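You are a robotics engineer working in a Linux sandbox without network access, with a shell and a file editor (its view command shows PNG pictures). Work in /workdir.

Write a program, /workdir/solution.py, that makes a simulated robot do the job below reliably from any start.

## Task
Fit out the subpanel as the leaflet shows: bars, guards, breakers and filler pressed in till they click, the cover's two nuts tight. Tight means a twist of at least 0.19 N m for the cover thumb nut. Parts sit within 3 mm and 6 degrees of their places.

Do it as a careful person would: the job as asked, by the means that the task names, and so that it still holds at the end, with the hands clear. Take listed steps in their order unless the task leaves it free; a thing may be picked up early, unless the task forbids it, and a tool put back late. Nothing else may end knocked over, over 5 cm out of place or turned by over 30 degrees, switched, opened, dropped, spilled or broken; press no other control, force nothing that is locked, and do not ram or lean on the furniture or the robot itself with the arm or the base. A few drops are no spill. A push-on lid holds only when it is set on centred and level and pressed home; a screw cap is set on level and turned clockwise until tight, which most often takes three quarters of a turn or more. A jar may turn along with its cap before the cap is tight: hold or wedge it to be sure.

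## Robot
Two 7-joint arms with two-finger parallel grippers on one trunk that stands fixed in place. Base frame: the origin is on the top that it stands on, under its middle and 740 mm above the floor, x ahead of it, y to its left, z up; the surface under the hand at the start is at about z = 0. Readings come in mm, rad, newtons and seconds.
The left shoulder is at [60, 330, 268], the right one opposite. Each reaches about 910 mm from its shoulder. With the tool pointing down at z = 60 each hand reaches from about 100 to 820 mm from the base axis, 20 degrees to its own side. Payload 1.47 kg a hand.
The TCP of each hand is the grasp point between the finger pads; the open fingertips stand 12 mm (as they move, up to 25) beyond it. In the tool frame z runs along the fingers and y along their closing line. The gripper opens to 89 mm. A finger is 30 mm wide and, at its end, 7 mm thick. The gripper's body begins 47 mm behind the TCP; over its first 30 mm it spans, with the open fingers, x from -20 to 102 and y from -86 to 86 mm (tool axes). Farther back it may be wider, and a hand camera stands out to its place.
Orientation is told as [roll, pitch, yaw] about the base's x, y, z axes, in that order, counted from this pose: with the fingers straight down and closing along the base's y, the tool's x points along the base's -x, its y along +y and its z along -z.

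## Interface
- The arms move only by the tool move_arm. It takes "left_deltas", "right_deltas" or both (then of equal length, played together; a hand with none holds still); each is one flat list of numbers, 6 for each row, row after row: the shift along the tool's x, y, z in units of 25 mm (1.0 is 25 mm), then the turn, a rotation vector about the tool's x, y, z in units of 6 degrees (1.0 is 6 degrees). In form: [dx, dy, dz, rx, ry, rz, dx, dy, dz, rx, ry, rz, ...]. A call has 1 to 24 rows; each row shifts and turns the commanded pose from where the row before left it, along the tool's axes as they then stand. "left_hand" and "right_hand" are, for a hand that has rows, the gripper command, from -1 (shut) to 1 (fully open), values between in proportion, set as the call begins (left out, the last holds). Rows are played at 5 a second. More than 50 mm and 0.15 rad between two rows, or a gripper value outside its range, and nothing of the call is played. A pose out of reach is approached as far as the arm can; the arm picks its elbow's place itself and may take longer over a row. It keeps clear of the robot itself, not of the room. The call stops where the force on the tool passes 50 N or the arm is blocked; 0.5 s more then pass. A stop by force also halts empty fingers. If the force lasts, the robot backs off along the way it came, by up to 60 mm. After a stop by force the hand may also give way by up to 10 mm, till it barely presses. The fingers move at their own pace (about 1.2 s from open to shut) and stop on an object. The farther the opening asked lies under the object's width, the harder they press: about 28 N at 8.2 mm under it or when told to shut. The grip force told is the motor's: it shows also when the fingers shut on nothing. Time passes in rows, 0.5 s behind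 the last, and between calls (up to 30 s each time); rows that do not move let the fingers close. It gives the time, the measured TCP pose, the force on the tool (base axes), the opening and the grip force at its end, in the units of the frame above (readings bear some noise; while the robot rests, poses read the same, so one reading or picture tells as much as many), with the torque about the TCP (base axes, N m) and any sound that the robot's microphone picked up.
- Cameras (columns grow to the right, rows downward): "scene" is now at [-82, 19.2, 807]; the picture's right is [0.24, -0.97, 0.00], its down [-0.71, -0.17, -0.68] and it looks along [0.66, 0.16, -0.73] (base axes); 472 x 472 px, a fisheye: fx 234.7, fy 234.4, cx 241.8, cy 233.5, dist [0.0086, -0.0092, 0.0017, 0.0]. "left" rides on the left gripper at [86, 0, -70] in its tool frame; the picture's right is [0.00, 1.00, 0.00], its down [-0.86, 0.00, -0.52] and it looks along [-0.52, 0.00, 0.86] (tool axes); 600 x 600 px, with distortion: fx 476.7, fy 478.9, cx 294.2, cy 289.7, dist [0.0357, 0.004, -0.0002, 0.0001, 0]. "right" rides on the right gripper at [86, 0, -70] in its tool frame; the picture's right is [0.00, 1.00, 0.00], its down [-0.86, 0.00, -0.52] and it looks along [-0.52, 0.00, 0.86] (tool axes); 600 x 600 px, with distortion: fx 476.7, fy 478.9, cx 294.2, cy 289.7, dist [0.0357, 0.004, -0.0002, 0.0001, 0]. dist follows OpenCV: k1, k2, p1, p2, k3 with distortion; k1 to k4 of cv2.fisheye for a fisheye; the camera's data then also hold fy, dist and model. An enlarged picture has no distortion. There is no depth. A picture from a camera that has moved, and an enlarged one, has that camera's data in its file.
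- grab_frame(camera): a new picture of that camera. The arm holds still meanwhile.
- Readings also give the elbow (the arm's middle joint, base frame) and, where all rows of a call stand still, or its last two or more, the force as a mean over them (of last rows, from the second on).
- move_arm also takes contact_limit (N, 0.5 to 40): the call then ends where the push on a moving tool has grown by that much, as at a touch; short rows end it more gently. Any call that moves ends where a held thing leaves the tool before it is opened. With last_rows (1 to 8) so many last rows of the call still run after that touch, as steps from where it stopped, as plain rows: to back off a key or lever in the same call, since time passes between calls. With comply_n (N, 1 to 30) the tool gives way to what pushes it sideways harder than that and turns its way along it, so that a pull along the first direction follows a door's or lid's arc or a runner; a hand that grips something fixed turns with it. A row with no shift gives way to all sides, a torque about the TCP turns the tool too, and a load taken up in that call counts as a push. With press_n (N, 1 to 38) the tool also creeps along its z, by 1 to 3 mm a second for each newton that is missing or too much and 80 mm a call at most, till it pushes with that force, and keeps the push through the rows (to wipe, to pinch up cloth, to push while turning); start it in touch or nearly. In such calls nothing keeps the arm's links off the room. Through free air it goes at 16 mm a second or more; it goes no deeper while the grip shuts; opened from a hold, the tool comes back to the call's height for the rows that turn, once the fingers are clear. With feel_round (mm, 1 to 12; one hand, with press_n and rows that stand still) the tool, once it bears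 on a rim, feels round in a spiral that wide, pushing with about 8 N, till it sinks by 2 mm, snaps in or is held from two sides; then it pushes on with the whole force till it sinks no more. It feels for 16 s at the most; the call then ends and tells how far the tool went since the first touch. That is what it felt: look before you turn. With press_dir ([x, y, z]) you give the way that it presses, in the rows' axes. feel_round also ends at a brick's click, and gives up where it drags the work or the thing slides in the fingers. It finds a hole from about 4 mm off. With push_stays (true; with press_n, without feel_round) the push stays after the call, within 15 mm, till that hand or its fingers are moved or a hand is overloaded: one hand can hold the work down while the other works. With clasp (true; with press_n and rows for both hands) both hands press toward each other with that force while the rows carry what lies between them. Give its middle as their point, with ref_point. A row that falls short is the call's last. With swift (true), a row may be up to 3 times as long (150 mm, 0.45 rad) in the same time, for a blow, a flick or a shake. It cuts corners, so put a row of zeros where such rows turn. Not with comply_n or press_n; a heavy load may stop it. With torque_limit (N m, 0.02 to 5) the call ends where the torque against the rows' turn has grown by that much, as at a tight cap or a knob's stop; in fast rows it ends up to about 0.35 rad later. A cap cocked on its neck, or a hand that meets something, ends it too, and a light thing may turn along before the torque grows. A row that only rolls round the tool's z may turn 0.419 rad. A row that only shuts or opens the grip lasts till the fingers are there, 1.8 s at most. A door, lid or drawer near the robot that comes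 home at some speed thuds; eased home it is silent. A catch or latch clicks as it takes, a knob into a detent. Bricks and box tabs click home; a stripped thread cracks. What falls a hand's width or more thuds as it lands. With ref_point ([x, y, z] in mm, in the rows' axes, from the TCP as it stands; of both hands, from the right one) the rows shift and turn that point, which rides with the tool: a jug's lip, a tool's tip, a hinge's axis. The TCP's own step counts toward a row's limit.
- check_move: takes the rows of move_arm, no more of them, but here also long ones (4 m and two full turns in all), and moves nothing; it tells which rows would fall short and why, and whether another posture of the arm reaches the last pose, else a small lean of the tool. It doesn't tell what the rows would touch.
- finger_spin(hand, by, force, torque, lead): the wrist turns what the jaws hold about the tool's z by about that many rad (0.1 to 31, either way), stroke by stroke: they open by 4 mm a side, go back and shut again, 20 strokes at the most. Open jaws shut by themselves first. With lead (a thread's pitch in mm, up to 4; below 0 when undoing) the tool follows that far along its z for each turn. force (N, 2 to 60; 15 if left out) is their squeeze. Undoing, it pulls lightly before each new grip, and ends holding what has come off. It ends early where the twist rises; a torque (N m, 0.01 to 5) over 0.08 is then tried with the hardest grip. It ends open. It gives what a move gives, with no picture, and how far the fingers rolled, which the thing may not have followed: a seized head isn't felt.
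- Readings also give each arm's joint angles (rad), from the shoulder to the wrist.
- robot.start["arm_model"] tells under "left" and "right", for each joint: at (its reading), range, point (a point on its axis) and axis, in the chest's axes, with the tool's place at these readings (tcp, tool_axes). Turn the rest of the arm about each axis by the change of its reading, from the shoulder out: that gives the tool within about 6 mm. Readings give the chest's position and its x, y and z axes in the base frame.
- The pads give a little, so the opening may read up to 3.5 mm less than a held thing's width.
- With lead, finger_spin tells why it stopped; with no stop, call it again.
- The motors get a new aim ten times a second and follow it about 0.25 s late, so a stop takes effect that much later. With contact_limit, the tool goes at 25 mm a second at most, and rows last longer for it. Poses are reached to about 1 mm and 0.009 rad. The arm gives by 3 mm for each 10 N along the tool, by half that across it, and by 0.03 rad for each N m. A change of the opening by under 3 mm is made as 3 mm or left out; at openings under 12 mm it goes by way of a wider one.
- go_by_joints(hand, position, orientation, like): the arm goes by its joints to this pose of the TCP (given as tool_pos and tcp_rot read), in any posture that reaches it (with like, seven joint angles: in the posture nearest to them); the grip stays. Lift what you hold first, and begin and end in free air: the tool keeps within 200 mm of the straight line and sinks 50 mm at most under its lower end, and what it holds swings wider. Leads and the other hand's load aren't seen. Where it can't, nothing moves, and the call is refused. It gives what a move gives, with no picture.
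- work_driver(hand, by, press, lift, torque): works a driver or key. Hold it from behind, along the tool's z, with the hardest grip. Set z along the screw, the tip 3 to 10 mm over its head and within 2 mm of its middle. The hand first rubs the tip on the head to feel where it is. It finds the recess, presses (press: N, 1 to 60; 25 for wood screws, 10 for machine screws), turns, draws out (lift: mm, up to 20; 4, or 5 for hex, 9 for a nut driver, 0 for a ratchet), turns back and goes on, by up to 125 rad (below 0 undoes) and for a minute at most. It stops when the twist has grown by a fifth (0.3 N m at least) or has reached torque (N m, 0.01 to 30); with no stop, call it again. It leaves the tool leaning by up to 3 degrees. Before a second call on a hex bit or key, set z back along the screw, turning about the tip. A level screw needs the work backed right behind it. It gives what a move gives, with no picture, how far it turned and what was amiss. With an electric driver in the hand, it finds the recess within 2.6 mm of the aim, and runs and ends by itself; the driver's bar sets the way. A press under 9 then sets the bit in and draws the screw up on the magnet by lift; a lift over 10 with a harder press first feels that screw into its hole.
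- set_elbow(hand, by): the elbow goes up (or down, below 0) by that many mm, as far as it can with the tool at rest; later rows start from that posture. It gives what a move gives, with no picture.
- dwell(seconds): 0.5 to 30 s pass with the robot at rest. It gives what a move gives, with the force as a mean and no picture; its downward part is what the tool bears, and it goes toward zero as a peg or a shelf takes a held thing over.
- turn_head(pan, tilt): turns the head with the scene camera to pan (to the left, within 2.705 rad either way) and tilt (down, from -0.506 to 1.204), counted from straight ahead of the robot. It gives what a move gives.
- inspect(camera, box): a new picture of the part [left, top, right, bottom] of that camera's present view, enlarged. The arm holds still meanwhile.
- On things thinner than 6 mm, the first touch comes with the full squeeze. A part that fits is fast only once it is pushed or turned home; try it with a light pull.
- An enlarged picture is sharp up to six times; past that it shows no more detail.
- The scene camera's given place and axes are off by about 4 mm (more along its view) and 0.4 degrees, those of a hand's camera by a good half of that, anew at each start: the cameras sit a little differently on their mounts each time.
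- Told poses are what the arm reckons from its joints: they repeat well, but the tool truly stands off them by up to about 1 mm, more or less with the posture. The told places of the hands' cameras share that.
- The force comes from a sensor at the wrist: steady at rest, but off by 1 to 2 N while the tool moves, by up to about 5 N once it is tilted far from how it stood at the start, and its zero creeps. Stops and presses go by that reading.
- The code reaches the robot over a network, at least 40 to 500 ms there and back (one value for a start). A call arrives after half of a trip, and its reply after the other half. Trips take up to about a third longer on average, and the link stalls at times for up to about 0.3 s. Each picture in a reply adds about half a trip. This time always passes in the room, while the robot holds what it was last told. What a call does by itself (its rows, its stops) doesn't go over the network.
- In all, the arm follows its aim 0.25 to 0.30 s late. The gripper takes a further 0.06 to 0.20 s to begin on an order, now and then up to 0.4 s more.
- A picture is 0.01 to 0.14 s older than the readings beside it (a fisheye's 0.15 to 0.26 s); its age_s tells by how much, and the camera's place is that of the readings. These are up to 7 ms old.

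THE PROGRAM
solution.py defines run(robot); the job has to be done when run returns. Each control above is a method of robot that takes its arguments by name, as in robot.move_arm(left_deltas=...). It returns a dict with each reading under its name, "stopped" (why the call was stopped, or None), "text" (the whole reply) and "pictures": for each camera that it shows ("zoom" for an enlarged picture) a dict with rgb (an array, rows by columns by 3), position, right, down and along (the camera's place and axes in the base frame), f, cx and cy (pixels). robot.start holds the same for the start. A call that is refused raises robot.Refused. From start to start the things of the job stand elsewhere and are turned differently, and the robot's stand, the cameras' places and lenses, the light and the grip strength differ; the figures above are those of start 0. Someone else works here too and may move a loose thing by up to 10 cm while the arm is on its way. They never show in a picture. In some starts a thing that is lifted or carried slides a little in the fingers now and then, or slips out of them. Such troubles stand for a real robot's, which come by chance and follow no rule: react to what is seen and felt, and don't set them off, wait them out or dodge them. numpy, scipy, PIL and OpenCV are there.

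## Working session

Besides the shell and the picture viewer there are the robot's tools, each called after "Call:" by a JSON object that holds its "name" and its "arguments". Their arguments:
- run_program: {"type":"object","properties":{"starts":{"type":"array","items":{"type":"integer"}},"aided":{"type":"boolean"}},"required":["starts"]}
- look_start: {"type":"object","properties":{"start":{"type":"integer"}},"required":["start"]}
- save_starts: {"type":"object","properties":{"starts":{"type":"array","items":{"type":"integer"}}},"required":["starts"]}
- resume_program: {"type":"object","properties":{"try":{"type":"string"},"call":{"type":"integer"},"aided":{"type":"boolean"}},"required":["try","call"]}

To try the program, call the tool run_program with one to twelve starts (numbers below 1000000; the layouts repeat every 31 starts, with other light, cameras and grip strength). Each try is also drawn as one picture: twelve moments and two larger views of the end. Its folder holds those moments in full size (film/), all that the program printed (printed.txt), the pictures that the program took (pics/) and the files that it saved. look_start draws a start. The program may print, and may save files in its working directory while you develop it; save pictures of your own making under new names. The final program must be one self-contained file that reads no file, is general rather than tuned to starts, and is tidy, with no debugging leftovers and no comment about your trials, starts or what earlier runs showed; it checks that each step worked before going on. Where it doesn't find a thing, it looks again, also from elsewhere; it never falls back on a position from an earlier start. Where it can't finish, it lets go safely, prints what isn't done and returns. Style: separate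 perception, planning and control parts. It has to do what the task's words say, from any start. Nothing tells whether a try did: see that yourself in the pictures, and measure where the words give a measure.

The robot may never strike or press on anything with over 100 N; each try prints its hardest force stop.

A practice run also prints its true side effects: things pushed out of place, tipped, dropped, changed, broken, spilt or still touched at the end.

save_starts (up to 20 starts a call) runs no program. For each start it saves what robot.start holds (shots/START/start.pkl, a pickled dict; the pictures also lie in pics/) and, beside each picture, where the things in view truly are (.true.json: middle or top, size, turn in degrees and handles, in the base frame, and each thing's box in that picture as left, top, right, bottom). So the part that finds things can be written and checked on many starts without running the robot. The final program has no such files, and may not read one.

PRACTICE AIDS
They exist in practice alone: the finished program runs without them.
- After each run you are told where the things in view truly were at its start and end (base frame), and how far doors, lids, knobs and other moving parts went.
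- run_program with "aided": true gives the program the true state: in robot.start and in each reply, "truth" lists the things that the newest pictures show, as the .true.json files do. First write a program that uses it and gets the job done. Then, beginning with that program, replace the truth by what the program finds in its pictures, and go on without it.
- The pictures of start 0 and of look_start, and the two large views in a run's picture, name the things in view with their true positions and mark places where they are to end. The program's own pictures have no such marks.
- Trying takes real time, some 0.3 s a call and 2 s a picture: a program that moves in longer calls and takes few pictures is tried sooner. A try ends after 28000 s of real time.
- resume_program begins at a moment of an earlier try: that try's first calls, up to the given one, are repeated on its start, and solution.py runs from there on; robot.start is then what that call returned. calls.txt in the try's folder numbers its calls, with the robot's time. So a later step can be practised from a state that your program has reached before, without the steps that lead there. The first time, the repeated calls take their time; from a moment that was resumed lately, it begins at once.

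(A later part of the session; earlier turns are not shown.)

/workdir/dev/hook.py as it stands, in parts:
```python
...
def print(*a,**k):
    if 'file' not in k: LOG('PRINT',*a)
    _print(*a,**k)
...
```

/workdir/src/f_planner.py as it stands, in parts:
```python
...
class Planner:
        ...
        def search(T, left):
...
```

Call:
{"name": "run_program", "arguments": {"starts": [31,33,35,36,37,38,39,40,41,42,43,44], "aided": true}}

```text
start 31: the program ran to its end; ended at 1654 s after 843 calls; force stops 0; side effects: none; picture: runs/029_start31/film.png
truly, at the start (base frame, mm): subpanel cover middle [248.0, 107.0, 11.0], turned 173.0 degrees; neutral bar middle [523.0, 906.0, 7.0], turned 120.0 degrees; ground bar middle [184.0, 887.0, 7.0], turned -15.0 degrees; lug guard middle [151.0, 502.0, 10.0], turned -180.0 degrees; main breaker middle [581.0, 750.0, 25.0], turned -119.0 degrees; blue-handled breaker middle [258.0, 755.0, 12.0], turned 158.0 degrees; red-handled breaker middle [435.0, 873.0, 12.0], turned 31.0 degrees; red-handled breaker middle [468.0, 735.0, 12.0], turned -117.0 degrees; blue-handled breaker middle [152.0, 592.0, 12.0], turned 13.0 degrees; ground fault breaker middle [370.0, 713.0, 12.0], turned 31.0 degrees; filler plate middle [265.0, 867.0, 9.0], turned -45.0 degrees; cover thumb nut middle [339.0, 863.0, 7.0], turned -178.0 degrees; cover thumb nut middle [165.0, 785.0, 7.0], turned -43.0 degrees; blue pex pipe middle [380.0, -60.0, 53.0], turned -90.0 degrees; red pex pipe middle [380.0, -110.0, 53.0], turned -90.0 degrees; pipe stopper middle [320.0, -60.0, 26.0], turned -90.0 degrees
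truly, at the end (base frame, mm): subpanel cover middle [330.0, 461.0, 77.0], turned -90.0 degrees; neutral bar middle [396.0, 520.0, 44.0], turned 90.0 degrees; ground bar middle [264.0, 425.0, 44.0], turned 90.0 degrees; lug guard middle [396.0, 430.0, 48.0], turned 90.0 degrees; main breaker middle [330.0, 536.0, 55.0], turned -90.0 degrees; blue-handled breaker middle [330.0, 422.0, 55.0], turned -90.0 degrees; red-handled breaker middle [330.0, 447.0, 55.0], turned -90.0 degrees; red-handled breaker middle [330.0, 473.0, 55.0], turned -90.0 degrees; blue-handled breaker middle [330.0, 498.0, 55.0], turned -90.0 degrees; ground fault breaker middle [330.0, 396.0, 55.0], turned -90.0 degrees; filler plate middle [329.0, 372.0, 75.0], turned -90.0 degrees; cover thumb nut middle [260.0, 576.0, 77.0], turned 74.0 degrees; cover thumb nut middle [386.0, 344.0, 77.0], turned -142.0 degrees
ground bar: the part has moved
left guard: the part has moved
left guard: the robot refused a move: it found no way there; nothing moved
left guard: the robot refused a move: it found no way there; nothing moved
left guard: the robot refused a move: it found no way there; nothing moved
left guard: the robot refused a move: it found no way there; nothing moved
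left 0 failed [] calls 843 clock 1654.2 real 5645

start 33: the program ran to its end; ended at 2102 s after 957 calls; force stops 0; side effects: none; picture: runs/029_start33/film.png
truly, at the start (base frame, mm): subpanel cover middle [328.0, -303.0, 11.0], turned 30.0 degrees; neutral bar middle [604.0, 394.0, 7.0], turned -90.0 degrees; ground bar middle [25.0, 98.0, 7.0], turned -51.0 degrees; lug guard middle [311.0, 220.0, 10.0], turned -44.0 degrees; lug guard middle [482.0, 221.0, 10.0], turned -99.0 degrees; main breaker middle [482.0, 132.0, 25.0], turned 66.0 degrees; blue-handled breaker middle [424.0, 347.0, 12.0], turned 119.0 degrees; red-handled breaker middle [277.0, 399.0, 12.0], turned -119.0 degrees; red-handled breaker middle [434.0, 484.0, 12.0], turned -157.0 degrees; blue-handled breaker middle [321.0, 519.0, 12.0], turned -68.0 degrees; ground fault breaker middle [487.0, -3.0, 12.0], turned -122.0 degrees; cover thumb nut middle [376.0, 199.0, 7.0], turned -11.0 degrees; subpanel leaflet middle [634.0, 30.0, 133.0], turned -90.0 degrees
truly, at the end (base frame, mm): subpanel cover middle [328.0, -303.0, 11.0], turned 30.0 degrees; neutral bar middle [396.0, 70.0, 44.0], turned -90.0 degrees; ground bar middle [264.0, -25.0, 44.0], turned -90.0 degrees; main breaker middle [328.0, 38.0, 52.0], turned 0.0 degrees; blue-handled breaker middle [424.0, 347.0, 12.0], turned 119.0 degrees; red-handled breaker middle [277.0, 399.0, 12.0], turned -119.0 degrees; red-handled breaker middle [434.0, 484.0, 12.0], turned -157.0 degrees; blue-handled breaker middle [353.0, 480.0, 37.0], turned 105.0 degrees; ground fault breaker middle [487.0, -3.0, 12.0], turned -122.0 degrees; water manifold middle [277.0, -840.0, 42.0], turned -90.0 degrees
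main breaker: the part slipped out of the fingers
main breaker: the part isn't in sight
main breaker: the part isn't in sight
main breaker: a move fell short by 12 mm
main breaker: the part isn't in sight
main breaker: the part isn't in sight
main breaker: a move fell short by 12 mm
FAILED main breaker Setback('giving up on the main breaker')
blue breaker in bay 3: there is no way to take the part
blue breaker in bay 3: a move fell short by 12 mm
blue breaker in bay 3: something is in the way
blue breaker in bay 3: something is in the way
blue breaker in bay 3: something is in the way
blue breaker in bay 3: something is in the way
blue breaker in bay 3: something is in the way
FAILED blue breaker in bay 3 Setback('giving up on the blue breaker in bay 3')
TIME UP
Not done: blue breaker in bay 6
Not done: red breaker in bay 4
Not done: red breaker in bay 5
Not done: ground fault breaker
Not done: cover
Not done: far nut
Not done: near nut
Not done: filler
left 8 failed ['main breaker', 'blue breaker in bay 3'] calls 957 clock 2101.6 real 6772

start 35: the program ran to its end; ended at 1618 s after 1035 calls; force stops 1, the hardest at 52 N; side effects: none; picture: runs/029_start35/film.png
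truly, at the start (base frame, mm): subpanel cover middle [281.0, 89.0, 11.0], turned 79.0 degrees; neutral bar middle [46.0, 450.0, 7.0], turned 62.0 degrees; ground bar middle [248.0, 604.0, 7.0], turned 0.0 degrees; lug guard middle [168.0, 551.0, 10.0], turned 154.0 degrees; main breaker middle [378.0, 652.0, 25.0], turned -156.0 degrees; blue-handled breaker middle [192.0, 849.0, 12.0], turned 19.0 degrees; red-handled breaker middle [294.0, 803.0, 37.0], turned 150.0 degrees; red-handled breaker middle [36.0, 684.0, 12.0], turned -126.0 degrees; blue-handled breaker middle [520.0, 715.0, 12.0], turned 157.0 degrees; ground fault breaker middle [400.0, 843.0, 12.0], turned -45.0 degrees; filler plate middle [421.0, 745.0, 9.0], turned -120.0 degrees; cover thumb nut middle [20.0, 812.0, 7.0], turned -103.0 degrees; cover thumb nut middle [317.0, 720.0, 7.0], turned 90.0 degrees; blue pex pipe middle [330.0, -110.0, 53.0], turned -90.0 degrees; red pex pipe middle [330.0, -160.0, 53.0], turned -90.0 degrees; pipe stopper middle [270.0, -110.0, 26.0], turned -90.0 degrees
truly, at the end (base frame, mm): subpanel cover middle [235.0, 423.0, 94.0], turned -64.0 degrees; neutral bar middle [346.0, 470.0, 44.0], turned 90.0 degrees; ground bar middle [215.0, 375.0, 46.0], turned -90.0 degrees; lug guard middle [346.0, 335.0, 48.0], turned -180.0 degrees; main breaker middle [280.0, 486.0, 55.0], turned -90.0 degrees; blue-handled breaker middle [280.0, 372.0, 55.0], turned -90.0 degrees; red-handled breaker middle [280.0, 423.0, 55.0], turned -90.0 degrees; red-handled breaker middle [280.0, 397.0, 55.0], turned -90.0 degrees; blue-handled breaker middle [280.0, 448.0, 55.0], turned -90.0 degrees; ground fault breaker middle [280.0, 346.0, 55.0], turned -90.0 degrees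; filler plate middle [421.0, 745.0, 9.0], turned -120.0 degrees; cover thumb nut middle [20.0, 812.0, 7.0], turned -103.0 degrees; cover thumb nut middle [317.0, 720.0, 7.0], turned 90.0 degrees
ground bar: the robot refused a move: it found no way there; nothing moved
ground bar: a move fell short by 9 mm
ground bar: the robot refused a move: it found no way there; nothing moved
ground bar: the robot refused a move: it found no way there; nothing moved
ground bar: the robot refused a move: it found no way there; nothing moved
ground bar: the robot refused a move: it found no way there; nothing moved
ground bar: the part doesn't go home
FAILED ground bar Setback('giving up on the ground bar')
left guard: the part has moved
left guard: the part has moved
left guard: the part has moved
left guard: the part has moved
left guard: the part has moved
left guard: the part has moved
left guard: the part has moved
FAILED left guard Setback('giving up on the left guard')
main breaker: the robot refused a move: it found no way there; nothing moved
main breaker: the robot refused a move: it found no way there; nothing moved
main breaker: the robot refused a move: it found no way there; nothing moved
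main breaker: the robot refused a move: it found no way there; nothing moved
main breaker: the robot refused a move: it found no way there; nothing moved
cover: the part slipped out of the fingers
cover: there is no way to take the part
cover: there is no way to take the part
cover: there is no way to take the part
cover: there is no way to take the part
cover: there is no way to take the part
cover: there is no way to take the part
FAILED cover Setback('giving up on the cover')
Not done: far nut
Not done: near nut
Not done: filler
left 3 failed ['ground bar', 'left guard', 'cover'] calls 1035 clock 1617.5 real 5753

start 36: the program ran to its end; ended at 1584 s after 813 calls; force stops 0; side effects: none; picture: runs/029_start36/film.png
truly, at the start (base frame, mm): subpanel cover middle [303.0, -96.0, 11.0], turned -177.0 degrees; neutral bar middle [575.0, 579.0, 7.0], turned 170.0 degrees; ground bar middle [148.0, 345.0, 7.0], turned -88.0 degrees; lug guard middle [200.0, 350.0, 10.0], turned -152.0 degrees; lug guard middle [405.0, 627.0, 10.0], turned 125.0 degrees; main breaker middle [158.0, 658.0, 25.0], turned 59.0 degrees; blue-handled breaker middle [459.0, 340.0, 12.0], turned 153.0 degrees; red-handled breaker middle [97.0, 448.0, 12.0], turned -9.0 degrees; red-handled breaker middle [416.0, 488.0, 12.0], turned 15.0 degrees; blue-handled breaker middle [537.0, 689.0, 12.0], turned -94.0 degrees; ground fault breaker middle [277.0, 480.0, 12.0], turned 13.0 degrees; filler plate middle [42.0, 664.0, 9.0], turned 158.0 degrees; cover thumb nut middle [501.0, 259.0, 7.0], turned -36.0 degrees; cover thumb nut middle [374.0, 724.0, 7.0], turned 118.0 degrees; subpanel leaflet middle [634.0, 280.0, 133.0], turned -90.0 degrees; blue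 pex pipe middle [380.0, -260.0, 53.0], turned -90.0 degrees
truly, at the end (base frame, mm): subpanel cover middle [329.0, 259.0, 77.0], turned -90.0 degrees; neutral bar middle [396.0, 320.0, 44.0], turned 90.0 degrees; ground bar middle [148.0, 345.0, 7.0], turned -88.0 degrees; lug guard middle [200.0, 350.0, 10.0], turned -152.0 degrees; lug guard middle [396.0, 230.0, 48.0], turned 90.0 degrees; main breaker middle [330.0, 336.0, 55.0], turned -90.0 degrees; blue-handled breaker middle [330.0, 298.0, 55.0], turned -90.0 degrees; red-handled breaker middle [330.0, 247.0, 55.0], turned -90.0 degrees; red-handled breaker middle [330.0, 273.0, 55.0], turned -90.0 degrees; blue-handled breaker middle [330.0, 222.0, 55.0], turned -90.0 degrees; ground fault breaker middle [330.0, 196.0, 55.0], turned -90.0 degrees; filler plate middle [329.0, 170.0, 75.0], turned 90.0 degrees; cover thumb nut middle [386.0, 144.0, 77.0], turned 168.0 degrees; cover thumb nut middle [260.0, 376.0, 77.0], turned -89.0 degrees
ground bar: there is no way to take the part
ground bar: there is no way to take the part
ground bar: there is no way to take the part
ground bar: there is no way to take the part
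ground bar: there is no way to take the part
ground bar: there is no way to take the part
ground bar: there is no way to take the part
FAILED ground bar Setback('giving up on the ground bar')
right guard: there is no way to take the part
right guard: there is no way to take the part
right guard: there is no way to take the part
right guard: there is no way to take the part
right guard: there is no way to take the part
right guard: there is no way to take the part
right guard: there is no way to take the part
FAILED right guard Setback('giving up on the right guard')
main breaker: the part slipped out of the fingers
blue breaker in bay 3: the robot refused a move: it found no way there; nothing moved
blue breaker in bay 3: the part slipped out of the fingers
red breaker in bay 4: the part slipped out of the fingers
left 0 failed ['ground bar', 'right guard'] calls 813 clock 1584.4 real 5557

start 37: the program ran to its end; ended at 1878 s after 921 calls; force stops 0; side effects: none; picture: runs/029_start37/film.png
truly, at the start (base frame, mm): subpanel cover middle [299.0, 71.0, 11.0], turned -176.0 degrees; neutral bar middle [173.0, 638.0, 7.0], turned 48.0 degrees; ground bar middle [409.0, 814.0, 7.0], turned 146.0 degrees; lug guard middle [-1.0, 643.0, 10.0], turned 2.0 degrees; lug guard middle [28.0, 701.0, 10.0], turned 180.0 degrees; main breaker middle [384.0, 714.0, 25.0], turned -70.0 degrees; blue-handled breaker middle [295.0, 598.0, 14.0], turned 66.0 degrees; red-handled breaker middle [121.0, 478.0, 12.0], turned -37.0 degrees; red-handled breaker middle [421.0, 486.0, 12.0], turned -154.0 degrees; blue-handled breaker middle [396.0, 600.0, 12.0], turned 174.0 degrees; ground fault breaker middle [561.0, 828.0, 12.0], turned 12.0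 degrees; filler plate middle [53.0, 802.0, 9.0], turned -153.0 degrees; cover thumb nut middle [216.0, 762.0, 7.0], turned 124.0 degrees; cover thumb nut middle [256.0, 711.0, 7.0], turned 168.0 degrees; blue pex pipe middle [330.0, -110.0, 53.0], turned -90.0 degrees; red pex pipe middle [330.0, -160.0, 53.0], turned -90.0 degrees
truly, at the end (base frame, mm): subpanel cover middle [280.0, 410.0, 77.0], turned -90.0 degrees; neutral bar middle [346.0, 470.0, 44.0], turned -90.0 degrees; ground bar middle [214.0, 375.0, 44.0], turned 90.0 degrees; lug guard middle [346.0, 380.0, 48.0], turned -90.0 degrees; lug guard middle [346.0, 335.0, 48.0], turned 180.0 degrees; main breaker middle [280.0, 486.0, 55.0], turned -90.0 degrees; blue-handled breaker middle [280.0, 372.0, 55.0], turned -90.0 degrees; red-handled breaker middle [280.0, 423.0, 55.0], turned -90.0 degrees; red-handled breaker middle [280.0, 397.0, 55.0], turned -90.0 degrees; blue-handled breaker middle [280.0, 448.0, 55.0], turned -90.0 degrees; ground fault breaker middle [280.0, 346.0, 55.0], turned -90.0 degrees; filler plate middle [280.0, 321.0, 75.0], turned 90.0 degrees; cover thumb nut middle [210.0, 526.0, 77.0], turned 8.0 degrees; cover thumb nut middle [336.0, 294.0, 77.0], turned 33.0 degrees
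ground bar: a pose is out of reach
ground bar: the robot refused a move: it found no way there; nothing moved
blue breaker in bay 3: the part has moved
blue breaker in bay 3: the robot refused a move: it found no way there; nothing moved
ground fault breaker: the part doesn't go home
left 0 failed [] calls 921 clock 1878.2 real 6437

start 38: the program ran to its end; ended at 7623 s after 2840 calls; force stops 0; side effects: none; picture: runs/029_start38/film.png
truly, at the start (base frame, mm): subpanel cover middle [334.0, -336.0, 11.0], turned -172.0 degrees; neutral bar middle [331.0, 458.0, 7.0], turned 168.0 degrees; ground bar middle [362.0, 125.0, 7.0], turned -36.0 degrees; lug guard middle [206.0, -37.0, 10.0], turned -38.0 degrees; lug guard middle [277.0, 158.0, 10.0], turned 2.0 degrees; main breaker middle [542.0, 347.0, 25.0], turned -101.0 degrees; blue-handled breaker middle [420.0, 326.0, 12.0], turned 114.0 degrees; red-handled breaker middle [382.0, 216.0, 12.0], turned 7.0 degrees; red-handled breaker middle [115.0, 198.0, 12.0], turned 54.0 degrees; blue-handled breaker middle [496.0, 219.0, 12.0], turned -22.0 degrees; ground fault breaker middle [493.0, 83.0, 12.0], turned 58.0 degrees; filler plate middle [294.0, 257.0, 9.0], turned -32.0 degrees; subpanel leaflet middle [634.0, -20.0, 133.0], turned -90.0 degrees
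truly, at the end (base frame, mm): subpanel cover middle [256.0, -386.0, 11.0], turned 175.0 degrees; neutral bar middle [326.0, 465.0, 7.0], turned 167.0 degrees; ground bar middle [264.0, -75.0, 44.0], turned -90.0 degrees; main breaker middle [330.0, 36.0, 55.0], turned -90.0 degrees; blue-handled breaker middle [332.0, -62.0, 51.0], turned -33.0 degrees; red-handled breaker middle [382.0, 216.0, 12.0], turned 7.0 degrees; red-handled breaker middle [115.0, 198.0, 12.0], turned 54.0 degrees; blue-handled breaker middle [354.0, -125.0, 53.0], turned -13.0 degrees; ground fault breaker middle [462.0, 50.0, 12.0], turned 23.0 degrees; filler plate middle [294.0, 257.0, 9.0], turned -32.0 degrees; cover thumb nut middle [227.0, 407.0, 7.0], turned -64.0 degrees; cover thumb nut middle [242.0, 345.0, 7.0], turned -51.0 degrees; water manifold middle [277.0, -890.0, 42.0], turned -90.0 degrees; air fill valve middle [238.0, -650.0, 21.0], turned -90.0 degrees
neutral bar: stopped in row 7 (left hand): the arm was blocked (forearm on something outside); the commanded pose is now the measured one
neutral bar: stopped in row 6 (left hand): the arm was blocked (forearm on something outside); the commanded pose is now the measured one
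neutral bar: stopped in row 5 (left hand): the arm was blocked (forearm on something outside); the commanded pose is now the measured one
neutral bar: a move fell short by 8 mm
neutral bar: stopped in row 6 (left hand): the arm was blocked (forearm on something outside); the commanded pose is now the measured one
neutral bar: stopped in row 6 (left hand): the arm was blocked (forearm on something outside); the commanded pose is now the measured one
neutral bar: stopped in row 7 (left hand): the arm was blocked (forearm on something outside); the commanded pose is now the measured one
FAILED neutral bar Setback('giving up on the neutral bar')
blue breaker in bay 3: the robot refused a move: it found no way there; nothing moved
blue breaker in bay 3: the part slipped out of the fingers
blue breaker in bay 3: the part slipped out of the fingers
blue breaker in bay 3: the robot refused a move: it found no way there; nothing moved
blue breaker in bay 3: the robot refused a move: it found no way there; nothing moved
blue breaker in bay 3: the robot refused a move: it found no way there; nothing moved
blue breaker in bay 3: the robot refused a move: it found no way there; nothing moved
FAILED blue breaker in bay 3 Setback('giving up on the blue breaker in bay 3')
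blue breaker in bay 6: the part slipped out of the fingers
blue breaker in bay 6: the part isn't in sight
blue breaker in bay 6: the part isn't in sight
blue breaker in bay 6: the part isn't in sight
blue breaker in bay 6: the part isn't in sight
blue breaker in bay 6: the part isn't in sight
blue breaker in bay 6: the part isn't in sight
FAILED blue breaker in bay 6 Setback('giving up on the blue breaker in bay 6')
Not done: red breaker in bay 4
Not done: red breaker in bay 5
Not done: ground fault breaker
Not done: cover
Not done: far nut
Not done: near nut
Not done: filler
left 7 failed ['neutral bar', 'blue breaker in bay 3', 'blue breaker in bay 6'] calls 2840 clock 7622.6 real 25980

start 39: the program ran to its end; ended at 1651 s after 767 calls; force stops 0; side effects: none; picture: runs/029_start39/film.png
truly, at the start (base frame, mm): subpanel cover middle [347.0, -243.0, 11.0], turned 166.0 degrees; neutral bar middle [169.0, 283.0, 7.0], turned 39.0 degrees; ground bar middle [480.0, 63.0, 7.0], turned 12.0 degrees; lug guard middle [392.0, 239.0, 10.0], turned 122.0 degrees; lug guard middle [349.0, 462.0, 10.0], turned 142.0 degrees; main breaker middle [480.0, 156.0, 25.0], turned -23.0 degrees; blue-handled breaker middle [364.0, 326.0, 12.0], turned -152.0 degrees; red-handled breaker middle [579.0, 381.0, 12.0], turned 120.0 degrees; blue-handled breaker middle [436.0, 469.0, 12.0], turned 48.0 degrees; ground fault breaker middle [144.0, 179.0, 12.0], turned 164.0 degrees; filler plate middle [460.0, 373.0, 9.0], turned 108.0 degrees; cover thumb nut middle [267.0, 283.0, 7.0], turned -180.0 degrees; cover thumb nut middle [291.0, 440.0, 7.0], turned 92.0 degrees; subpanel leaflet middle [634.0, 80.0, 133.0], turned -90.0 degrees
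truly, at the end (base frame, mm): subpanel cover middle [331.0, 59.0, 77.0], turned -90.0 degrees; lug guard middle [396.0, 30.0, 48.0], turned 180.0 degrees; lug guard middle [396.0, -15.0, 48.0], turned 89.0 degrees; main breaker middle [330.0, 136.0, 55.0], turned -90.0 degrees; blue-handled breaker middle [330.0, 98.0, 55.0], turned -90.0 degrees; red-handled breaker middle [330.0, 73.0, 55.0], turned -90.0 degrees; red-handled breaker middle [330.0, 47.0, 55.0], turned -90.0 degrees; blue-handled breaker middle [330.0, 22.0, 55.0], turned -90.0 degrees; ground fault breaker middle [330.0, -4.0, 55.0], turned -90.0 degrees; filler plate middle [331.0, -30.0, 75.0], turned 90.0 degrees; cover thumb nut middle [386.0, -56.0, 77.0], turned 82.0 degrees; cover thumb nut middle [260.0, 176.0, 77.0], turned -30.0 degrees; water manifold middle [278.0, -790.0, 42.0], turned -90.0 degrees
left 0 failed [] calls 767 clock 1650.6 real 5547

start 40: the program ran to its end; ended at 1930 s after 860 calls; force stops 0; side effects: none; picture: runs/029_start40/film.png
truly, at the start (base frame, mm): subpanel cover middle [220.0, 88.0, 11.0], turned 162.0 degrees; neutral bar middle [293.0, 671.0, 7.0], turned -87.0 degrees; ground bar middle [486.0, 366.0, 7.0], turned 173.0 degrees; lug guard middle [424.0, 706.0, 10.0], turned 74.0 degrees; lug guard middle [198.0, 684.0, 10.0], turned -169.0 degrees; main breaker middle [494.0, 639.0, 25.0], turned 114.0 degrees; blue-handled breaker middle [265.0, 556.0, 12.0], turned -82.0 degrees; red-handled breaker middle [395.0, 785.0, 12.0], turned -155.0 degrees; red-handled breaker middle [440.0, 534.0, 12.0], turned 158.0 degrees; blue-handled breaker middle [152.0, 818.0, 12.0], turned -18.0 degrees; ground fault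 breaker middle [573.0, 746.0, 12.0], turned 92.0 degrees; filler plate middle [124.0, 552.0, 9.0], turned 171.0 degrees; cover thumb nut middle [40.0, 511.0, 7.0], turned 140.0 degrees; blue pex pipe middle [380.0, -160.0, 53.0], turned -90.0 degrees; pipe stopper middle [320.0, -160.0, 26.0], turned -90.0 degrees; red pex pipe middle [380.0, -210.0, 53.0], turned -90.0 degrees
truly, at the end (base frame, mm): subpanel cover middle [330.0, 360.0, 77.0], turned -90.0 degrees; neutral bar middle [291.0, 665.0, 7.0], turned -86.0 degrees; lug guard middle [396.0, 285.0, 48.0], turned 0.0 degrees; lug guard middle [396.0, 330.0, 48.0], turned 90.0 degrees; main breaker middle [330.0, 436.0, 55.0], turned -90.0 degrees; blue-handled breaker middle [330.0, 398.0, 55.0], turned -90.0 degrees; red-handled breaker middle [330.0, 347.0, 55.0], turned -90.0 degrees; red-handled breaker middle [330.0, 373.0, 55.0], turned -90.0 degrees; blue-handled breaker middle [330.0, 322.0, 55.0], turned -90.0 degrees; ground fault breaker middle [330.0, 296.0, 55.0], turned -90.0 degrees; filler plate middle [133.0, 553.0, 9.0], turned 174.0 degrees; cover thumb nut middle [260.0, 476.0, 77.0], turned 16.0 degrees
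neutral bar: stopped in row 15 (left hand): the arm was blocked; the commanded pose is now the measured one
neutral bar: stopped in row 16 (left hand): the arm was blocked (forearm on something outside); the commanded pose is now the measured one
neutral bar: stopped in row 16 (left hand): the arm was blocked (forearm on something outside); the commanded pose is now the measured one
neutral bar: stopped in row 16 (left hand): the arm was blocked (forearm on something outside); the commanded pose is now the measured one
neutral bar: stopped in row 16 (left hand): the arm was blocked (forearm on something outside); the commanded pose is now the measured one
neutral bar: stopped in row 16 (left hand): the arm was blocked (forearm on something outside); the commanded pose is now the measured one
neutral bar: stopped in row 15 (left hand): the arm was blocked; the commanded pose is now the measured one
FAILED neutral bar Setback('giving up on the neutral bar')
blue breaker in bay 3: the robot refused a move: it found no way there; nothing moved
TIME UP
Not done: filler
left 1 failed ['neutral bar'] calls 860 clock 1930.0 real 6627

start 41: the program ran to its end; ended at 1620 s after 768 calls; force stops 0; side effects: none; picture: runs/029_start41/film.png
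truly, at the start (base frame, mm): subpanel cover middle [461.0, 6.0, 11.0], turned -7.0 degrees; neutral bar middle [130.0, 599.0, 7.0], turned -55.0 degrees; ground bar middle [164.0, 345.0, 7.0], turned 12.0 degrees; lug guard middle [407.0, 547.0, 10.0], turned 163.0 degrees; lug guard middle [510.0, 847.0, 10.0], turned 30.0 degrees; main breaker middle [461.0, 626.0, 25.0], turned 39.0 degrees; blue-handled breaker middle [343.0, 742.0, 12.0], turned 116.0 degrees; red-handled breaker middle [450.0, 737.0, 12.0], turned -87.0 degrees; red-handled breaker middle [96.0, 483.0, 12.0], turned -33.0 degrees; blue-handled breaker middle [427.0, 840.0, 12.0], turned -160.0 degrees; ground fault breaker middle [501.0, 453.0, 12.0], turned 25.0 degrees; filler plate middle [336.0, 608.0, 9.0], turned -170.0 degrees; cover thumb nut middle [279.0, 535.0, 7.0], turned -42.0 degrees; cover thumb nut middle [321.0, 870.0, 7.0], turned 119.0 degrees; blue pex pipe middle [380.0, -160.0, 53.0], turned -90.0 degrees; red pex pipe middle [380.0, -210.0, 53.0], turned -90.0 degrees
truly, at the end (base frame, mm): subpanel cover middle [330.0, 359.0, 77.0], turned -90.0 degrees; neutral bar middle [396.0, 420.0, 44.0], turned 90.0 degrees; lug guard middle [396.0, 330.0, 48.0], turned 90.0 degrees; lug guard middle [396.0, 285.0, 48.0], turned 0.0 degrees; main breaker middle [330.0, 436.0, 55.0], turned -90.0 degrees; blue-handled breaker middle [330.0, 398.0, 55.0], turned -90.0 degrees; red-handled breaker middle [330.0, 347.0, 55.0], turned -90.0 degrees; red-handled breaker middle [330.0, 373.0, 55.0], turned -90.0 degrees; blue-handled breaker middle [330.0, 322.0, 55.0], turned -90.0 degrees; ground fault breaker middle [330.0, 296.0, 55.0], turned -90.0 degrees; filler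 plate middle [331.0, 270.0, 75.0], turned 90.0 degrees; cover thumb nut middle [386.0, 244.0, 77.0], turned 65.0 degrees; cover thumb nut middle [260.0, 476.0, 77.0], turned 15.0 degrees
ground bar: the part has moved
FAILED ground bar TypeError("'NoneType' object is not subscriptable")
blue breaker in bay 3: the part has moved
blue breaker in bay 6: the robot refused a move: it found no way there; nothing moved
red breaker in bay 4: stopped in row 12 (left hand): the arm was blocked; the commanded pose is now the measured one
red breaker in bay 4: stopped in row 12 (left hand): the arm was blocked; the commanded pose is now the measured one
left 0 failed ['ground bar'] calls 768 clock 1619.7 real 5441

start 42: the program ran to its end; ended at 2047 s after 1058 calls; force stops 0; side effects: none; picture: runs/029_start42/film.png
truly, at the start (base frame, mm): subpanel cover middle [217.0, -43.0, 11.0], turned -16.0 degrees; neutral bar middle [108.0, 660.0, 7.0], turned -108.0 degrees; ground bar middle [438.0, 723.0, 7.0], turned 107.0 degrees; lug guard middle [337.0, 447.0, 10.0], turned -123.0 degrees; lug guard middle [388.0, 427.0, 10.0], turned -49.0 degrees; main breaker middle [562.0, 562.0, 25.0], turned -139.0 degrees; blue-handled breaker middle [108.0, 505.0, 12.0], turned -173.0 degrees; red-handled breaker middle [328.0, 643.0, 12.0], turned 174.0 degrees; red-handled breaker middle [455.0, 568.0, 12.0], turned -162.0 degrees; blue-handled breaker middle [262.0, 527.0, 12.0], turned 41.0 degrees; ground fault breaker middle [475.0, 324.0, 12.0], turned 122.0 degrees; filler plate middle [230.0, 634.0, 9.0], turned 110.0 degrees; cover thumb nut middle [285.0, 443.0, 7.0], turned 22.0 degrees; subpanel leaflet middle [634.0, 280.0, 133.0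], turned -90.0 degrees; blue pex pipe middle [380.0, -260.0, 53.0], turned -90.0 degrees; red pex pipe middle [380.0, -310.0, 53.0], turned -90.0 degrees
truly, at the end (base frame, mm): subpanel cover middle [330.0, 259.0, 77.0], turned -90.0 degrees; neutral bar middle [396.0, 320.0, 44.0], turned 90.0 degrees; ground bar middle [264.0, 225.0, 44.0], turned -90.0 degrees; lug guard middle [396.0, 185.0, 48.0], turned -180.0 degrees; lug guard middle [396.0, 230.0, 48.0], turned -90.0 degrees; main breaker middle [330.0, 336.0, 56.0], turned -89.0 degrees; blue-handled breaker middle [330.0, 222.0, 55.0], turned -90.0 degrees; red-handled breaker middle [330.0, 247.0, 55.0], turned -90.0 degrees; red-handled breaker middle [330.0, 273.0, 55.0], turned -90.0 degrees; blue-handled breaker middle [330.0, 298.0, 55.0], turned -90.0 degrees; ground fault breaker middle [330.0, 197.0, 55.0], turned -90.0 degrees; filler plate middle [230.0, 634.0, 9.0], turned 110.0 degrees; cover thumb nut middle [386.0, 144.0, 77.0], turned -87.0 degrees; cover thumb nut middle [260.0, 376.0, 77.0], turned -149.0 degrees
left guard: the part has moved
main breaker: the part slipped out of the fingers
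main breaker: the part isn't in sight
main breaker: the part isn't in sight
main breaker: the part isn't in sight
main breaker: the part isn't in sight
main breaker: the part isn't in sight
main breaker: the part isn't in sight
FAILED main breaker Setback('giving up on the main breaker')
red breaker in bay 5: the robot refused a move: it found no way there; nothing moved
far nut: a pose is out of reach
far nut: the robot refused a move: it found no way there; nothing moved
far nut: a pose is out of reach
near nut: the robot refused a move: it found no way there; nothing moved
TIME UP
Not done: filler
left 1 failed ['main breaker'] calls 1058 clock 2047.2 real 6626

start 43: the program ran to its end; ended at 1635 s after 670 calls; force stops 0; side effects: none; picture: runs/029_start43/film.png
truly, at the start (base frame, mm): subpanel cover middle [341.0, -51.0, 11.0], turned 159.0 degrees; neutral bar middle [410.0, 448.0, 7.0], turned -44.0 degrees; lug guard middle [216.0, 461.0, 10.0], turned -51.0 degrees; lug guard middle [275.0, 591.0, 10.0], turned -152.0 degrees; main breaker middle [547.0, 569.0, 25.0], turned 36.0 degrees; blue-handled breaker middle [524.0, 698.0, 12.0], turned -10.0 degrees; red-handled breaker middle [360.0, 709.0, 12.0], turned -16.0 degrees; red-handled breaker middle [111.0, 627.0, 12.0], turned 53.0 degrees; blue-handled breaker middle [399.0, 593.0, 12.0], turned 56.0 degrees; ground fault breaker middle [467.0, 157.0, 12.0], turned 158.0 degrees; cover thumb nut middle [169.0, 707.0, 7.0], turned -151.0 degrees; subpanel leaflet middle [634.0, 280.0, 133.0], turned -90.0 degrees; blue pex pipe middle [380.0, -260.0, 53.0], turned -90.0 degrees; red pex pipe middle [380.0, -310.0, 53.0], turned -90.0 degrees
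truly, at the end (base frame, mm): subpanel cover middle [341.0, -51.0, 11.0], turned 159.0 degrees; neutral bar middle [396.0, 320.0, 44.0], turned -90.0 degrees; ground bar middle [264.0, 225.0, 44.0], turned -90.0 degrees; lug guard middle [396.0, 230.0, 48.0], turned -90.0 degrees; lug guard middle [396.0, 185.0, 48.0], turned 180.0 degrees; main breaker middle [282.0, 292.0, 56.0], turned 90.0 degrees; blue-handled breaker middle [524.0, 697.0, 12.0], turned -12.0 degrees; red-handled breaker middle [360.0, 709.0, 12.0], turned -16.0 degrees; red-handled breaker middle [111.0, 627.0, 12.0], turned 53.0 degrees; blue-handled breaker middle [596.0, 663.0, 12.0], turned 174.0 degrees; ground fault breaker middle [467.0, 157.0, 12.0], turned 158.0 degrees; cover thumb nut middle [169.0, 707.0, 7.0], turned -151.0 degrees
ground bar: the part slipped out of the fingers
main breaker: the part slipped out of the fingers
main breaker: the part isn't in sight
main breaker: the part isn't in sight
main breaker: the part isn't in sight
main breaker: the part isn't in sight
main breaker: the part isn't in sight
main breaker: the part isn't in sight
FAILED main breaker Setback('giving up on the main breaker')
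blue breaker in bay 3: something is in the way
blue breaker in bay 3: stopped (left hand): the held thing left the tool; the commanded pose is now the measured one
FAILED blue breaker in bay 3 Setback('giving up on the blue breaker in bay 3')
Not done: blue breaker in bay 3
Not done: blue breaker in bay 6
Not done: red breaker in bay 4
Not done: red breaker in bay 5
Not done: ground fault breaker
Not done: cover
Not done: far nut
Not done: near nut
Not done: filler
left 9 failed ['main breaker', 'blue breaker in bay 3'] calls 670 clock 1634.4 real 5301

start 44: the program ran to its end; ended at 449 s after 245 calls; force stops 0; side effects: sp neutral is still touched; picture: runs/029_start44/film.png
truly, at the start (base frame, mm): subpanel cover middle [340.0, -249.0, 11.0], turned 157.0 degrees; neutral bar middle [175.0, 291.0, 7.0], turned 127.0 degrees; ground bar middle [460.0, 544.0, 7.0], turned -68.0 degrees; lug guard middle [449.0, 443.0, 10.0], turned -20.0 degrees; main breaker middle [547.0, 483.0, 25.0], turned -122.0 degrees; blue-handled breaker middle [444.0, 327.0, 12.0], turned -145.0 degrees; red-handled breaker middle [286.0, 501.0, 12.0], turned 180.0 degrees; red-handled breaker middle [54.0, 147.0, 12.0], turned 146.0 degrees; blue-handled breaker middle [463.0, 214.0, 37.0], turned -33.0 degrees; ground fault breaker middle [318.0, 373.0, 12.0], turned -152.0 degrees; cover thumb nut middle [472.0, 40.0, 7.0], turned -65.0 degrees; cover thumb nut middle [296.0, 283.0, 7.0], turned 155.0 degrees; subpanel leaflet middle [634.0, 80.0, 133.0], turned -90.0 degrees
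truly, at the end (base frame, mm): subpanel cover middle [340.0, -249.0, 11.0], turned 157.0 degrees; neutral bar middle [59.0, 821.0, 342.0], turned -90.0 degrees; ground bar middle [264.0, 25.0, 44.0], turned -90.0 degrees; lug guard middle [449.0, 443.0, 10.0], turned -20.0 degrees; main breaker middle [547.0, 483.0, 25.0], turned -122.0 degrees; blue-handled breaker middle [444.0, 327.0, 12.0], turned -145.0 degrees; red-handled breaker middle [286.0, 501.0, 12.0], turned 180.0 degrees; red-handled breaker middle [54.0, 147.0, 12.0], turned 146.0 degrees; blue-handled breaker middle [463.0, 214.0, 37.0], turned -33.0 degrees; ground fault breaker middle [318.0, 373.0, 12.0], turned -152.0 degrees; cover thumb nut middle [472.0, 40.0, 7.0], turned -65.0 degrees; cover thumb nut middle [296.0, 283.0, 7.0], turned 155.0 degrees; water manifold middle [277.0, -790.0, 42.0], turned -90.0 degrees
neutral bar: the robot refused a move: it found no way there; nothing moved
neutral bar: the robot refused a move: it found no way there; nothing moved
neutral bar: something is in the way
FAILED neutral bar Setback('giving up on the neutral bar')
Not done: neutral bar
Not done: left guard
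Not done: right guard
Not done: main breaker
Not done: blue breaker in bay 3
Not done: blue breaker in bay 6
Not done: red breaker in bay 4
Not done: red breaker in bay 5
Not done: ground fault breaker
Not done: cover
Not done: far nut
Not done: near nut
Not done: filler
left 13 failed ['neutral bar'] calls 245 clock 449.2 real 1485
```

```bash
cd /workdir; for f in mockout/*.txt; do echo "$(basename $f .txt): $(grep -c 'MOCK HIT' $f) hits; $(grep -v 'MOCK\|Not done' $f | cut -c1-90 | uniq -c | sed 's/  */ /g' | tr '\n' ';' | cut -c1-330)"; done; grep -h "slipped\|left the tool" runs/029_*/log.txt | grep -v PRINT | sed 's/  */ /g' | cut -c1-170
```

```text
*:  hits; 
[408 804s 2567] move_arm l {} p [332.9 86.3 131.6] F [-0.4 -0.2 -0.2] M [ 0. -0.07 -0.01] w 0.0 stopped in row 1 (left hand): the held thing left the tool; the commanded 
[409 805s 2569] move_arm l {'left_hand': -1.0} p [332.8 86.4 131.4] F [-0.4 -0.2 0. ] M [ 0.01 -0.09 -0.01] w 0.0 stopped in row 1 (left hand): the held thing left the to
[305 517s 1828] go_by_joints l {} p [236.8 620.8 102. ] F [ 0.5 -0.1 -0.4] M [ 0. 0.07 -0.02] w 60.0 stopped (left hand): the held thing left the tool; the commanded pose
[405 665s 2294] move_arm l {} p [432.5 621.6 158.5] F [0.3 0.2 0.1] M [-0.04 0.07 -0.05] w 59.6 stopped in row 6 (left hand): the held thing left the tool; the commanded 
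[511 823s 2799] move_arm l {} p [411.5 488.3 122.3] F [ 0.2 0.2 -0.2] M [-0.02 0.05 0.01] w 59.6 stopped in row 4 (left hand): the held thing left the tool; the commanded
[574 961s 3410] go_by_joints l {} p [337.1 0.2 220.6] F [-0.6 -0.7 0. ] M [ 0.1 -0.04 0. ] w 0.0 {'hardest press of base, trunk or arm so far': '58 N'} stopped (left hand
[613 1026s 3694] move_arm l {} p [647.1 281.1 222.2] F [-0.2 -0.4 0.1] M [0.07 0. 0. ] w 0.0 {'heard': 'thud', 'hardest press of base, trunk or arm so far': '58 N'} stopp
[735 1187s 4326] go_by_joints l {} p [341.2 -72.2 220.7] F [-0.8 -0.5 0.1] M [ 0.07 -0.06 0. ] w 0.0 {'hardest press of base, trunk or arm so far': '58 N'} stopped (left 
[326 536s 1766] move_arm l {} p [332. 335.3 130.8] F [ 0.6 -0.1 0.3] M [0.02 0.1 0.01] w 0.0 stopped in row 1 (left hand): the held thing left the tool; the commanded pos
[76 211s 721] move_arm l {'contact_limit': 8} p [417.1 753.1 105.5] F [-0.3 1. 1.4] M [ 0.05 0.2 -0.26] w 3.6 stopped in row 18 (left hand): the held thing left the tool;
[366 828s 2612] go_by_joints l {} p [378.4 360.5 244.6] F [ 0.2 -0.4 -0.8] M [ 0.07 0.03 -0.01] w 0.0 {'heard': 'thud'} stopped (left hand): the held thing left the tool;
[669 1630s 5290] go_by_joints l {} p [486.4 483.8 259.5] F [-0.2 1.9 -1.7] M [-0.19 0.04 -0.01] w 0.0 {'heard': 'thud'} stopped (left hand): the held thing left the tool;grep: mockout/*.txt: No such file or directory
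grep: mockout/*.txt: No such file or directory
```

```bash
cd /workdir && ls mockout /tmp/mock* -d | tr '\n' ' '; pgrep -fa mock; L(){ sed 's/stopped in row \([0-9]*\) (left hand): the force on the tool changed.*/TOUCH/; s/move_arm l //; s/  */ /g; s/left_hand/h/; s/contact_limit/cl/' runs/029_start$1/log.txt; }; L 33 | grep -B14 -m1 "left the tool" | cut -c1-175; echo; L 42 | grep -B12 -m1 "left the tool" | cut -c1-175; echo; L 36 | grep -B3 "left the tool" | cut -c1-150
```

```text
/tmp/mock0_2 /tmp/mock3_0 /tmp/mock5_0 /tmp/mock7_1 /tmp/mock9_2 mockout [386 767s 2446] {'cl': 8} p [540.1 322.2 39.9] F [-1.9 -0.3 -3.7] M [-0.08 -0.21 0.14] w 72.0 
[387 768s 2453] {'cl': 3} p [539.6 321.5 35.3] F [-1.9 -0.4 -3.2] M [-0.05 -0.2 0.13] w 72.0 TOUCH
[388 770s 2459] {'h': 0.93} p [539.8 321.5 35.6] F [-1.8 -0.4 -1. ] M [-0.06 -0.2 0.13] w 85.6 
[389 772s 2463] STEP main breaker
[391 772s 2467] MOVE main breaker left from [536. 316. 36.5] r0 final lean 0>0 w 9/23 to [330.71 86.82 19. ]
[393 777s 2480] {'h': -0.48} p [539.3 322. 160.5] F [-1.7 -0.2 -1.3] M [-0.1 -0.18 0.13] w 22.8 
[396 782s 2495] {'cl': 8} p [534.2 317.2 108.2] F [-0.7 -0.2 -0.3] M [ 0. -0.13 -0.01] w 22.8 
[397 782s 2498] pregrasp main breaker [ 0.68 -1.05 1.12 0.14 -0.02 0.07] sup 0.67 seen 154
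[397 782s 2498] pregrasp main breaker [ 0.02 0.02 0.06 0.05 0.01 -0.01] sup 0.58 seen 161
[399 786s 2507] {'cl': 8} p [534.4 316.3 90.7] F [-0.6 -0.2 -0.2] M [ 0.01 -0.11 -0.02] w 22.8 
[400 788s 2512] {'h': -1.0} p [534.6 316.4 91. ] F [-0.7 0.2 -0.2] M [-0.02 -0.14 0. ] w 8.8 
[404 799s 2551] {'cl': 8} p [333.3 86.6 131.3] F [-0.5 -0.2 -2.5] M [ 0.01 -0.1 -0.01] w 8.8 
[405 799s 2554] in hand main breaker [-0.42 0.29 -0.66 0.03 0.21 -0.07] sup 0.57 seen 153 [0.08 0.08 0.21]
[405 799s 2554] box fit [-0.1 -0.58 0.51 -2.89 -0.33 0.4 ] sup 0.65 seen 576
[408 804s 2567] {} p [332.9 86.3 131.6] F [-0.4 -0.2 -0.2] M [ 0. -0.07 -0.01] w 0.0 stopped in row 1 (left hand): the held thing left the tool; the commanded pose is now the 

[306 507s 1677] {'h': 0.93} p [581.5 592.8 49.4] F [-0.2 -0.1 0.5] M [0.07 0.01 0.03] w 85.7 
[307 508s 1680] STEP main breaker
[309 508s 1685] MOVE main breaker left from [584. 588. 36.5] r0 final lean 0>0 w 9/23 to [329.04 336.55 19. ]
[311 513s 1694] {'h': -0.48} p [580.5 592.9 164.8] F [0.3 0.2 0.5] M [ 0.03 0.06 -0.02] w 23.2 
[314 517s 1704] {'cl': 8} p [581.8 587. 107.3] F [0.1 0.3 0.1] M [-0.03 0.01 0.01] w 23.2 
[315 517s 1705] pregrasp main breaker [ 0.5 -0.37 1.26 0.07 0.1 0.17] sup 0.77 seen 154
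[315 517s 1705] pregrasp main breaker [-0.03 0.05 0.08 0.03 0.06 -0.01] sup 0.65 seen 155
[317 520s 1711] {'cl': 8} p [582.5 586.5 91.4] F [0.1 0.2 0.3] M [-0.03 0.03 0.01] w 23.2 
[318 521s 1715] {'h': -1.0} p [582.6 586.5 91.2] F [0.4 0. 0.2] M [ 0.04 0.05 -0.01] w 8.8 
[323 534s 1758] {'cl': 8} p [331.1 336.1 130.7] F [ 0.5 0.1 -1.7] M [0. 0.07 0.01] w 8.8 
[324 534s 1760] in hand main breaker [-0.06 0.16 -0.54 0.09 0.16 -0.09] sup 0.66 seen 149 [0.08 0.09 0.2 ]
[324 534s 1760] box fit [ 0.41 -0.4 0.45 -1.4 -1.24 0.25] sup 0.73 seen 565
[326 536s 1766] {} p [332. 335.3 130.8] F [ 0.6 -0.1 0.3] M [0.02 0.1 0.01] w 0.0 stopped in row 1 (left hand): the held thing left the tool; the commanded pose is now the 

[300 507s 1800] pregrasp main breaker [-0.01 -0. -0. -0.02 -0.01 0.03] sup 0.60 seen 170
[302 511s 1808] {'cl': 8} p [157.3 658.1 33.7] F [-0.6 0.3 0. ] M [-0.04 -0.06 0.05] w 88.8 
[303 512s 1812] {'h': 0.35} p [157.3 658.1 33.8] F [-0.9 -0.5 1.4] M [-0.02 -0.11 0.05] w 72.0 
[305 517s 1828] go_by_joints l {} p [236.8 620.8 102. ] F [ 0.5 -0.1 -0.4] M [ 0. 0.07 -0.02] w 60.0 stopped (left hand): the held thing left the tool
--
[401 658s 2275] pregrasp blue breaker [-0.06 0.02 0.04 0. -0.01 0.07] sup 0.71 seen 134
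[403 661s 2281] {'cl': 8} p [433.2 622. 30.8] F [-0.1 0.3 0.4] M [-0.04 0.05 -0.04] w 85.6 
[404 662s 2285] {'h': 0.35} p [433.5 621.5 30.8] F [0. 0. 1.3] M [-0.1 0.08 -0.02] w 72.0 
[405 665s 2294] {} p [432.5 621.6 158.5] F [0.3 0.2 0.1] M [-0.04 0.07 -0.05] w 59.6 stopped in row 6 (left hand): the held thing left the tool; the c
--
[507 816s 2779] pregrasp red breaker [ 0.05 -0. 0.04 -0.03 -0.02 0.03] sup 0.68 seen 134
[509 819s 2786] {'cl': 8} p [411.7 488.8 32.2] F [ 0.3 0. -0.2] M [0. 0.05 0.01] w 85.6 
[510 821s 2790] {'h': 0.35} p [411.3 488.7 31.8] F [0.1 0.3 0.2] M [-0.08 0.04 0.03] w 72.0 
[511 823s 2799] {} p [411.5 488.3 122.3] F [ 0.2 0.2 -0.2] M [-0.02 0.05 0.01] w 59.6 stopped in row 4 (left hand): the held thing left the tool; the 
```

```bash
cd /workdir && cat > dev/carry.py <<'EOF'
import re,sys,glob,numpy as np
for run in sys.argv[1:]:
    out=[]; cur=None; n=0
    for l in open(run+'/log.txt'):
        m=re.match(r'\[(\d+) (\d+)s',l)
        if not m: continue
        if 'MOVE' in l: cur=re.search(r'MOVE (\w+).* (final|rest \d) lean (\S+) w (\d+)',l).groups(); first=True; picked=False
        elif ' in hand ' in l and first:
            v=np.array(re.search(r'\[([^\]]*)\] sup',l).group(1).split(),float); first=False; n+=1; sup=float(re.search(r'sup (\S+)',l).group(1))
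            if np.hypot(v[0],v[2])>2 or abs(v[4])>3 or sup<0.45: out.append(f"#{m.group(1)} {cur[0]}/{cur[3]} {cur[2]} x{v[0]:.1f} z{v[2]:.1f} a{v[4]:.0f} s{sup}")
        elif 'left the tool' in l and 'PRINT' not in l: out.append(f"#{m.group(1)} DROP {cur[0]}/{cur[3]} {cur[2]}")
    print(run[-2:],n,'; '.join(out))
EOF
python3 dev/carry.py runs/029_*; grep -h "grip_force\|grip force" runs/029_start33/calls.txt | head -2 | cut -c1-300; sed -n '400,401p' runs/029_start33/calls.txt | cut -c1-400
```

```text
31 30 #825 filler/32 0>0 x0.5 z0.4 a11 s0.56
33 20 #408 DROP main/9 0>0; #409 DROP main/9 0>0; #843 blue/9 0>0 x-0.8 z-0.7 a9 s0.7
35 29 #191 ground/72 -0>-0 x5.1 z-3.4 a18 s0.83
36 22 #134 neutral/16 -7>83 x2.1 z1.1 a-0 s0.75; #305 DROP main/72 -38>52; #370 blue/72 7>7 x-0.8 z-1.2 a-5 s0.76; #405 DROP blue/72 -38>52; #473 blue/72 52>-38 x2.6 z1.7 a2 s0.78; #511 DROP red/72 -23>67
37 30 
38 24 #386 guard/22 -22>-22 x0.0 z0.0 a0 s0.0; #513 blue/72 0>0 x0.0 z3.0 a0 s0.75; #574 DROP blue/9 0>0; #613 DROP blue/9 0>0; #735 DROP blue/9 0>0
39 26 #365 blue/72 -23>67 x1.4 z2.0 a0 s0.66
40 30 
41 25 #75 ground/16 -0>90 x-0.3 z-0.5 a-6 s0.27
42 28 #205 guard/22 30>30 x0.7 z0.6 a-7 s0.78; #326 DROP main/9 0>0; #606 blue/72 -23>67 x-3.7 z3.1 a-3 s0.75; #837 ground/72 52>-38 x-0.7 z3.5 a4 s0.85
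43 12 #76 DROP ground/16 -7>83; #236 neutral/13 0>0 x1.2 z1.8 a1 s0.75; #366 DROP main/9 0>0; #669 DROP blue/9 0>0
44 7 #149 neutral/16 22>-68 x0.9 z4.0 a-16 s0.78
400 794.3 s check_move
401 798.8 s move_arm
```

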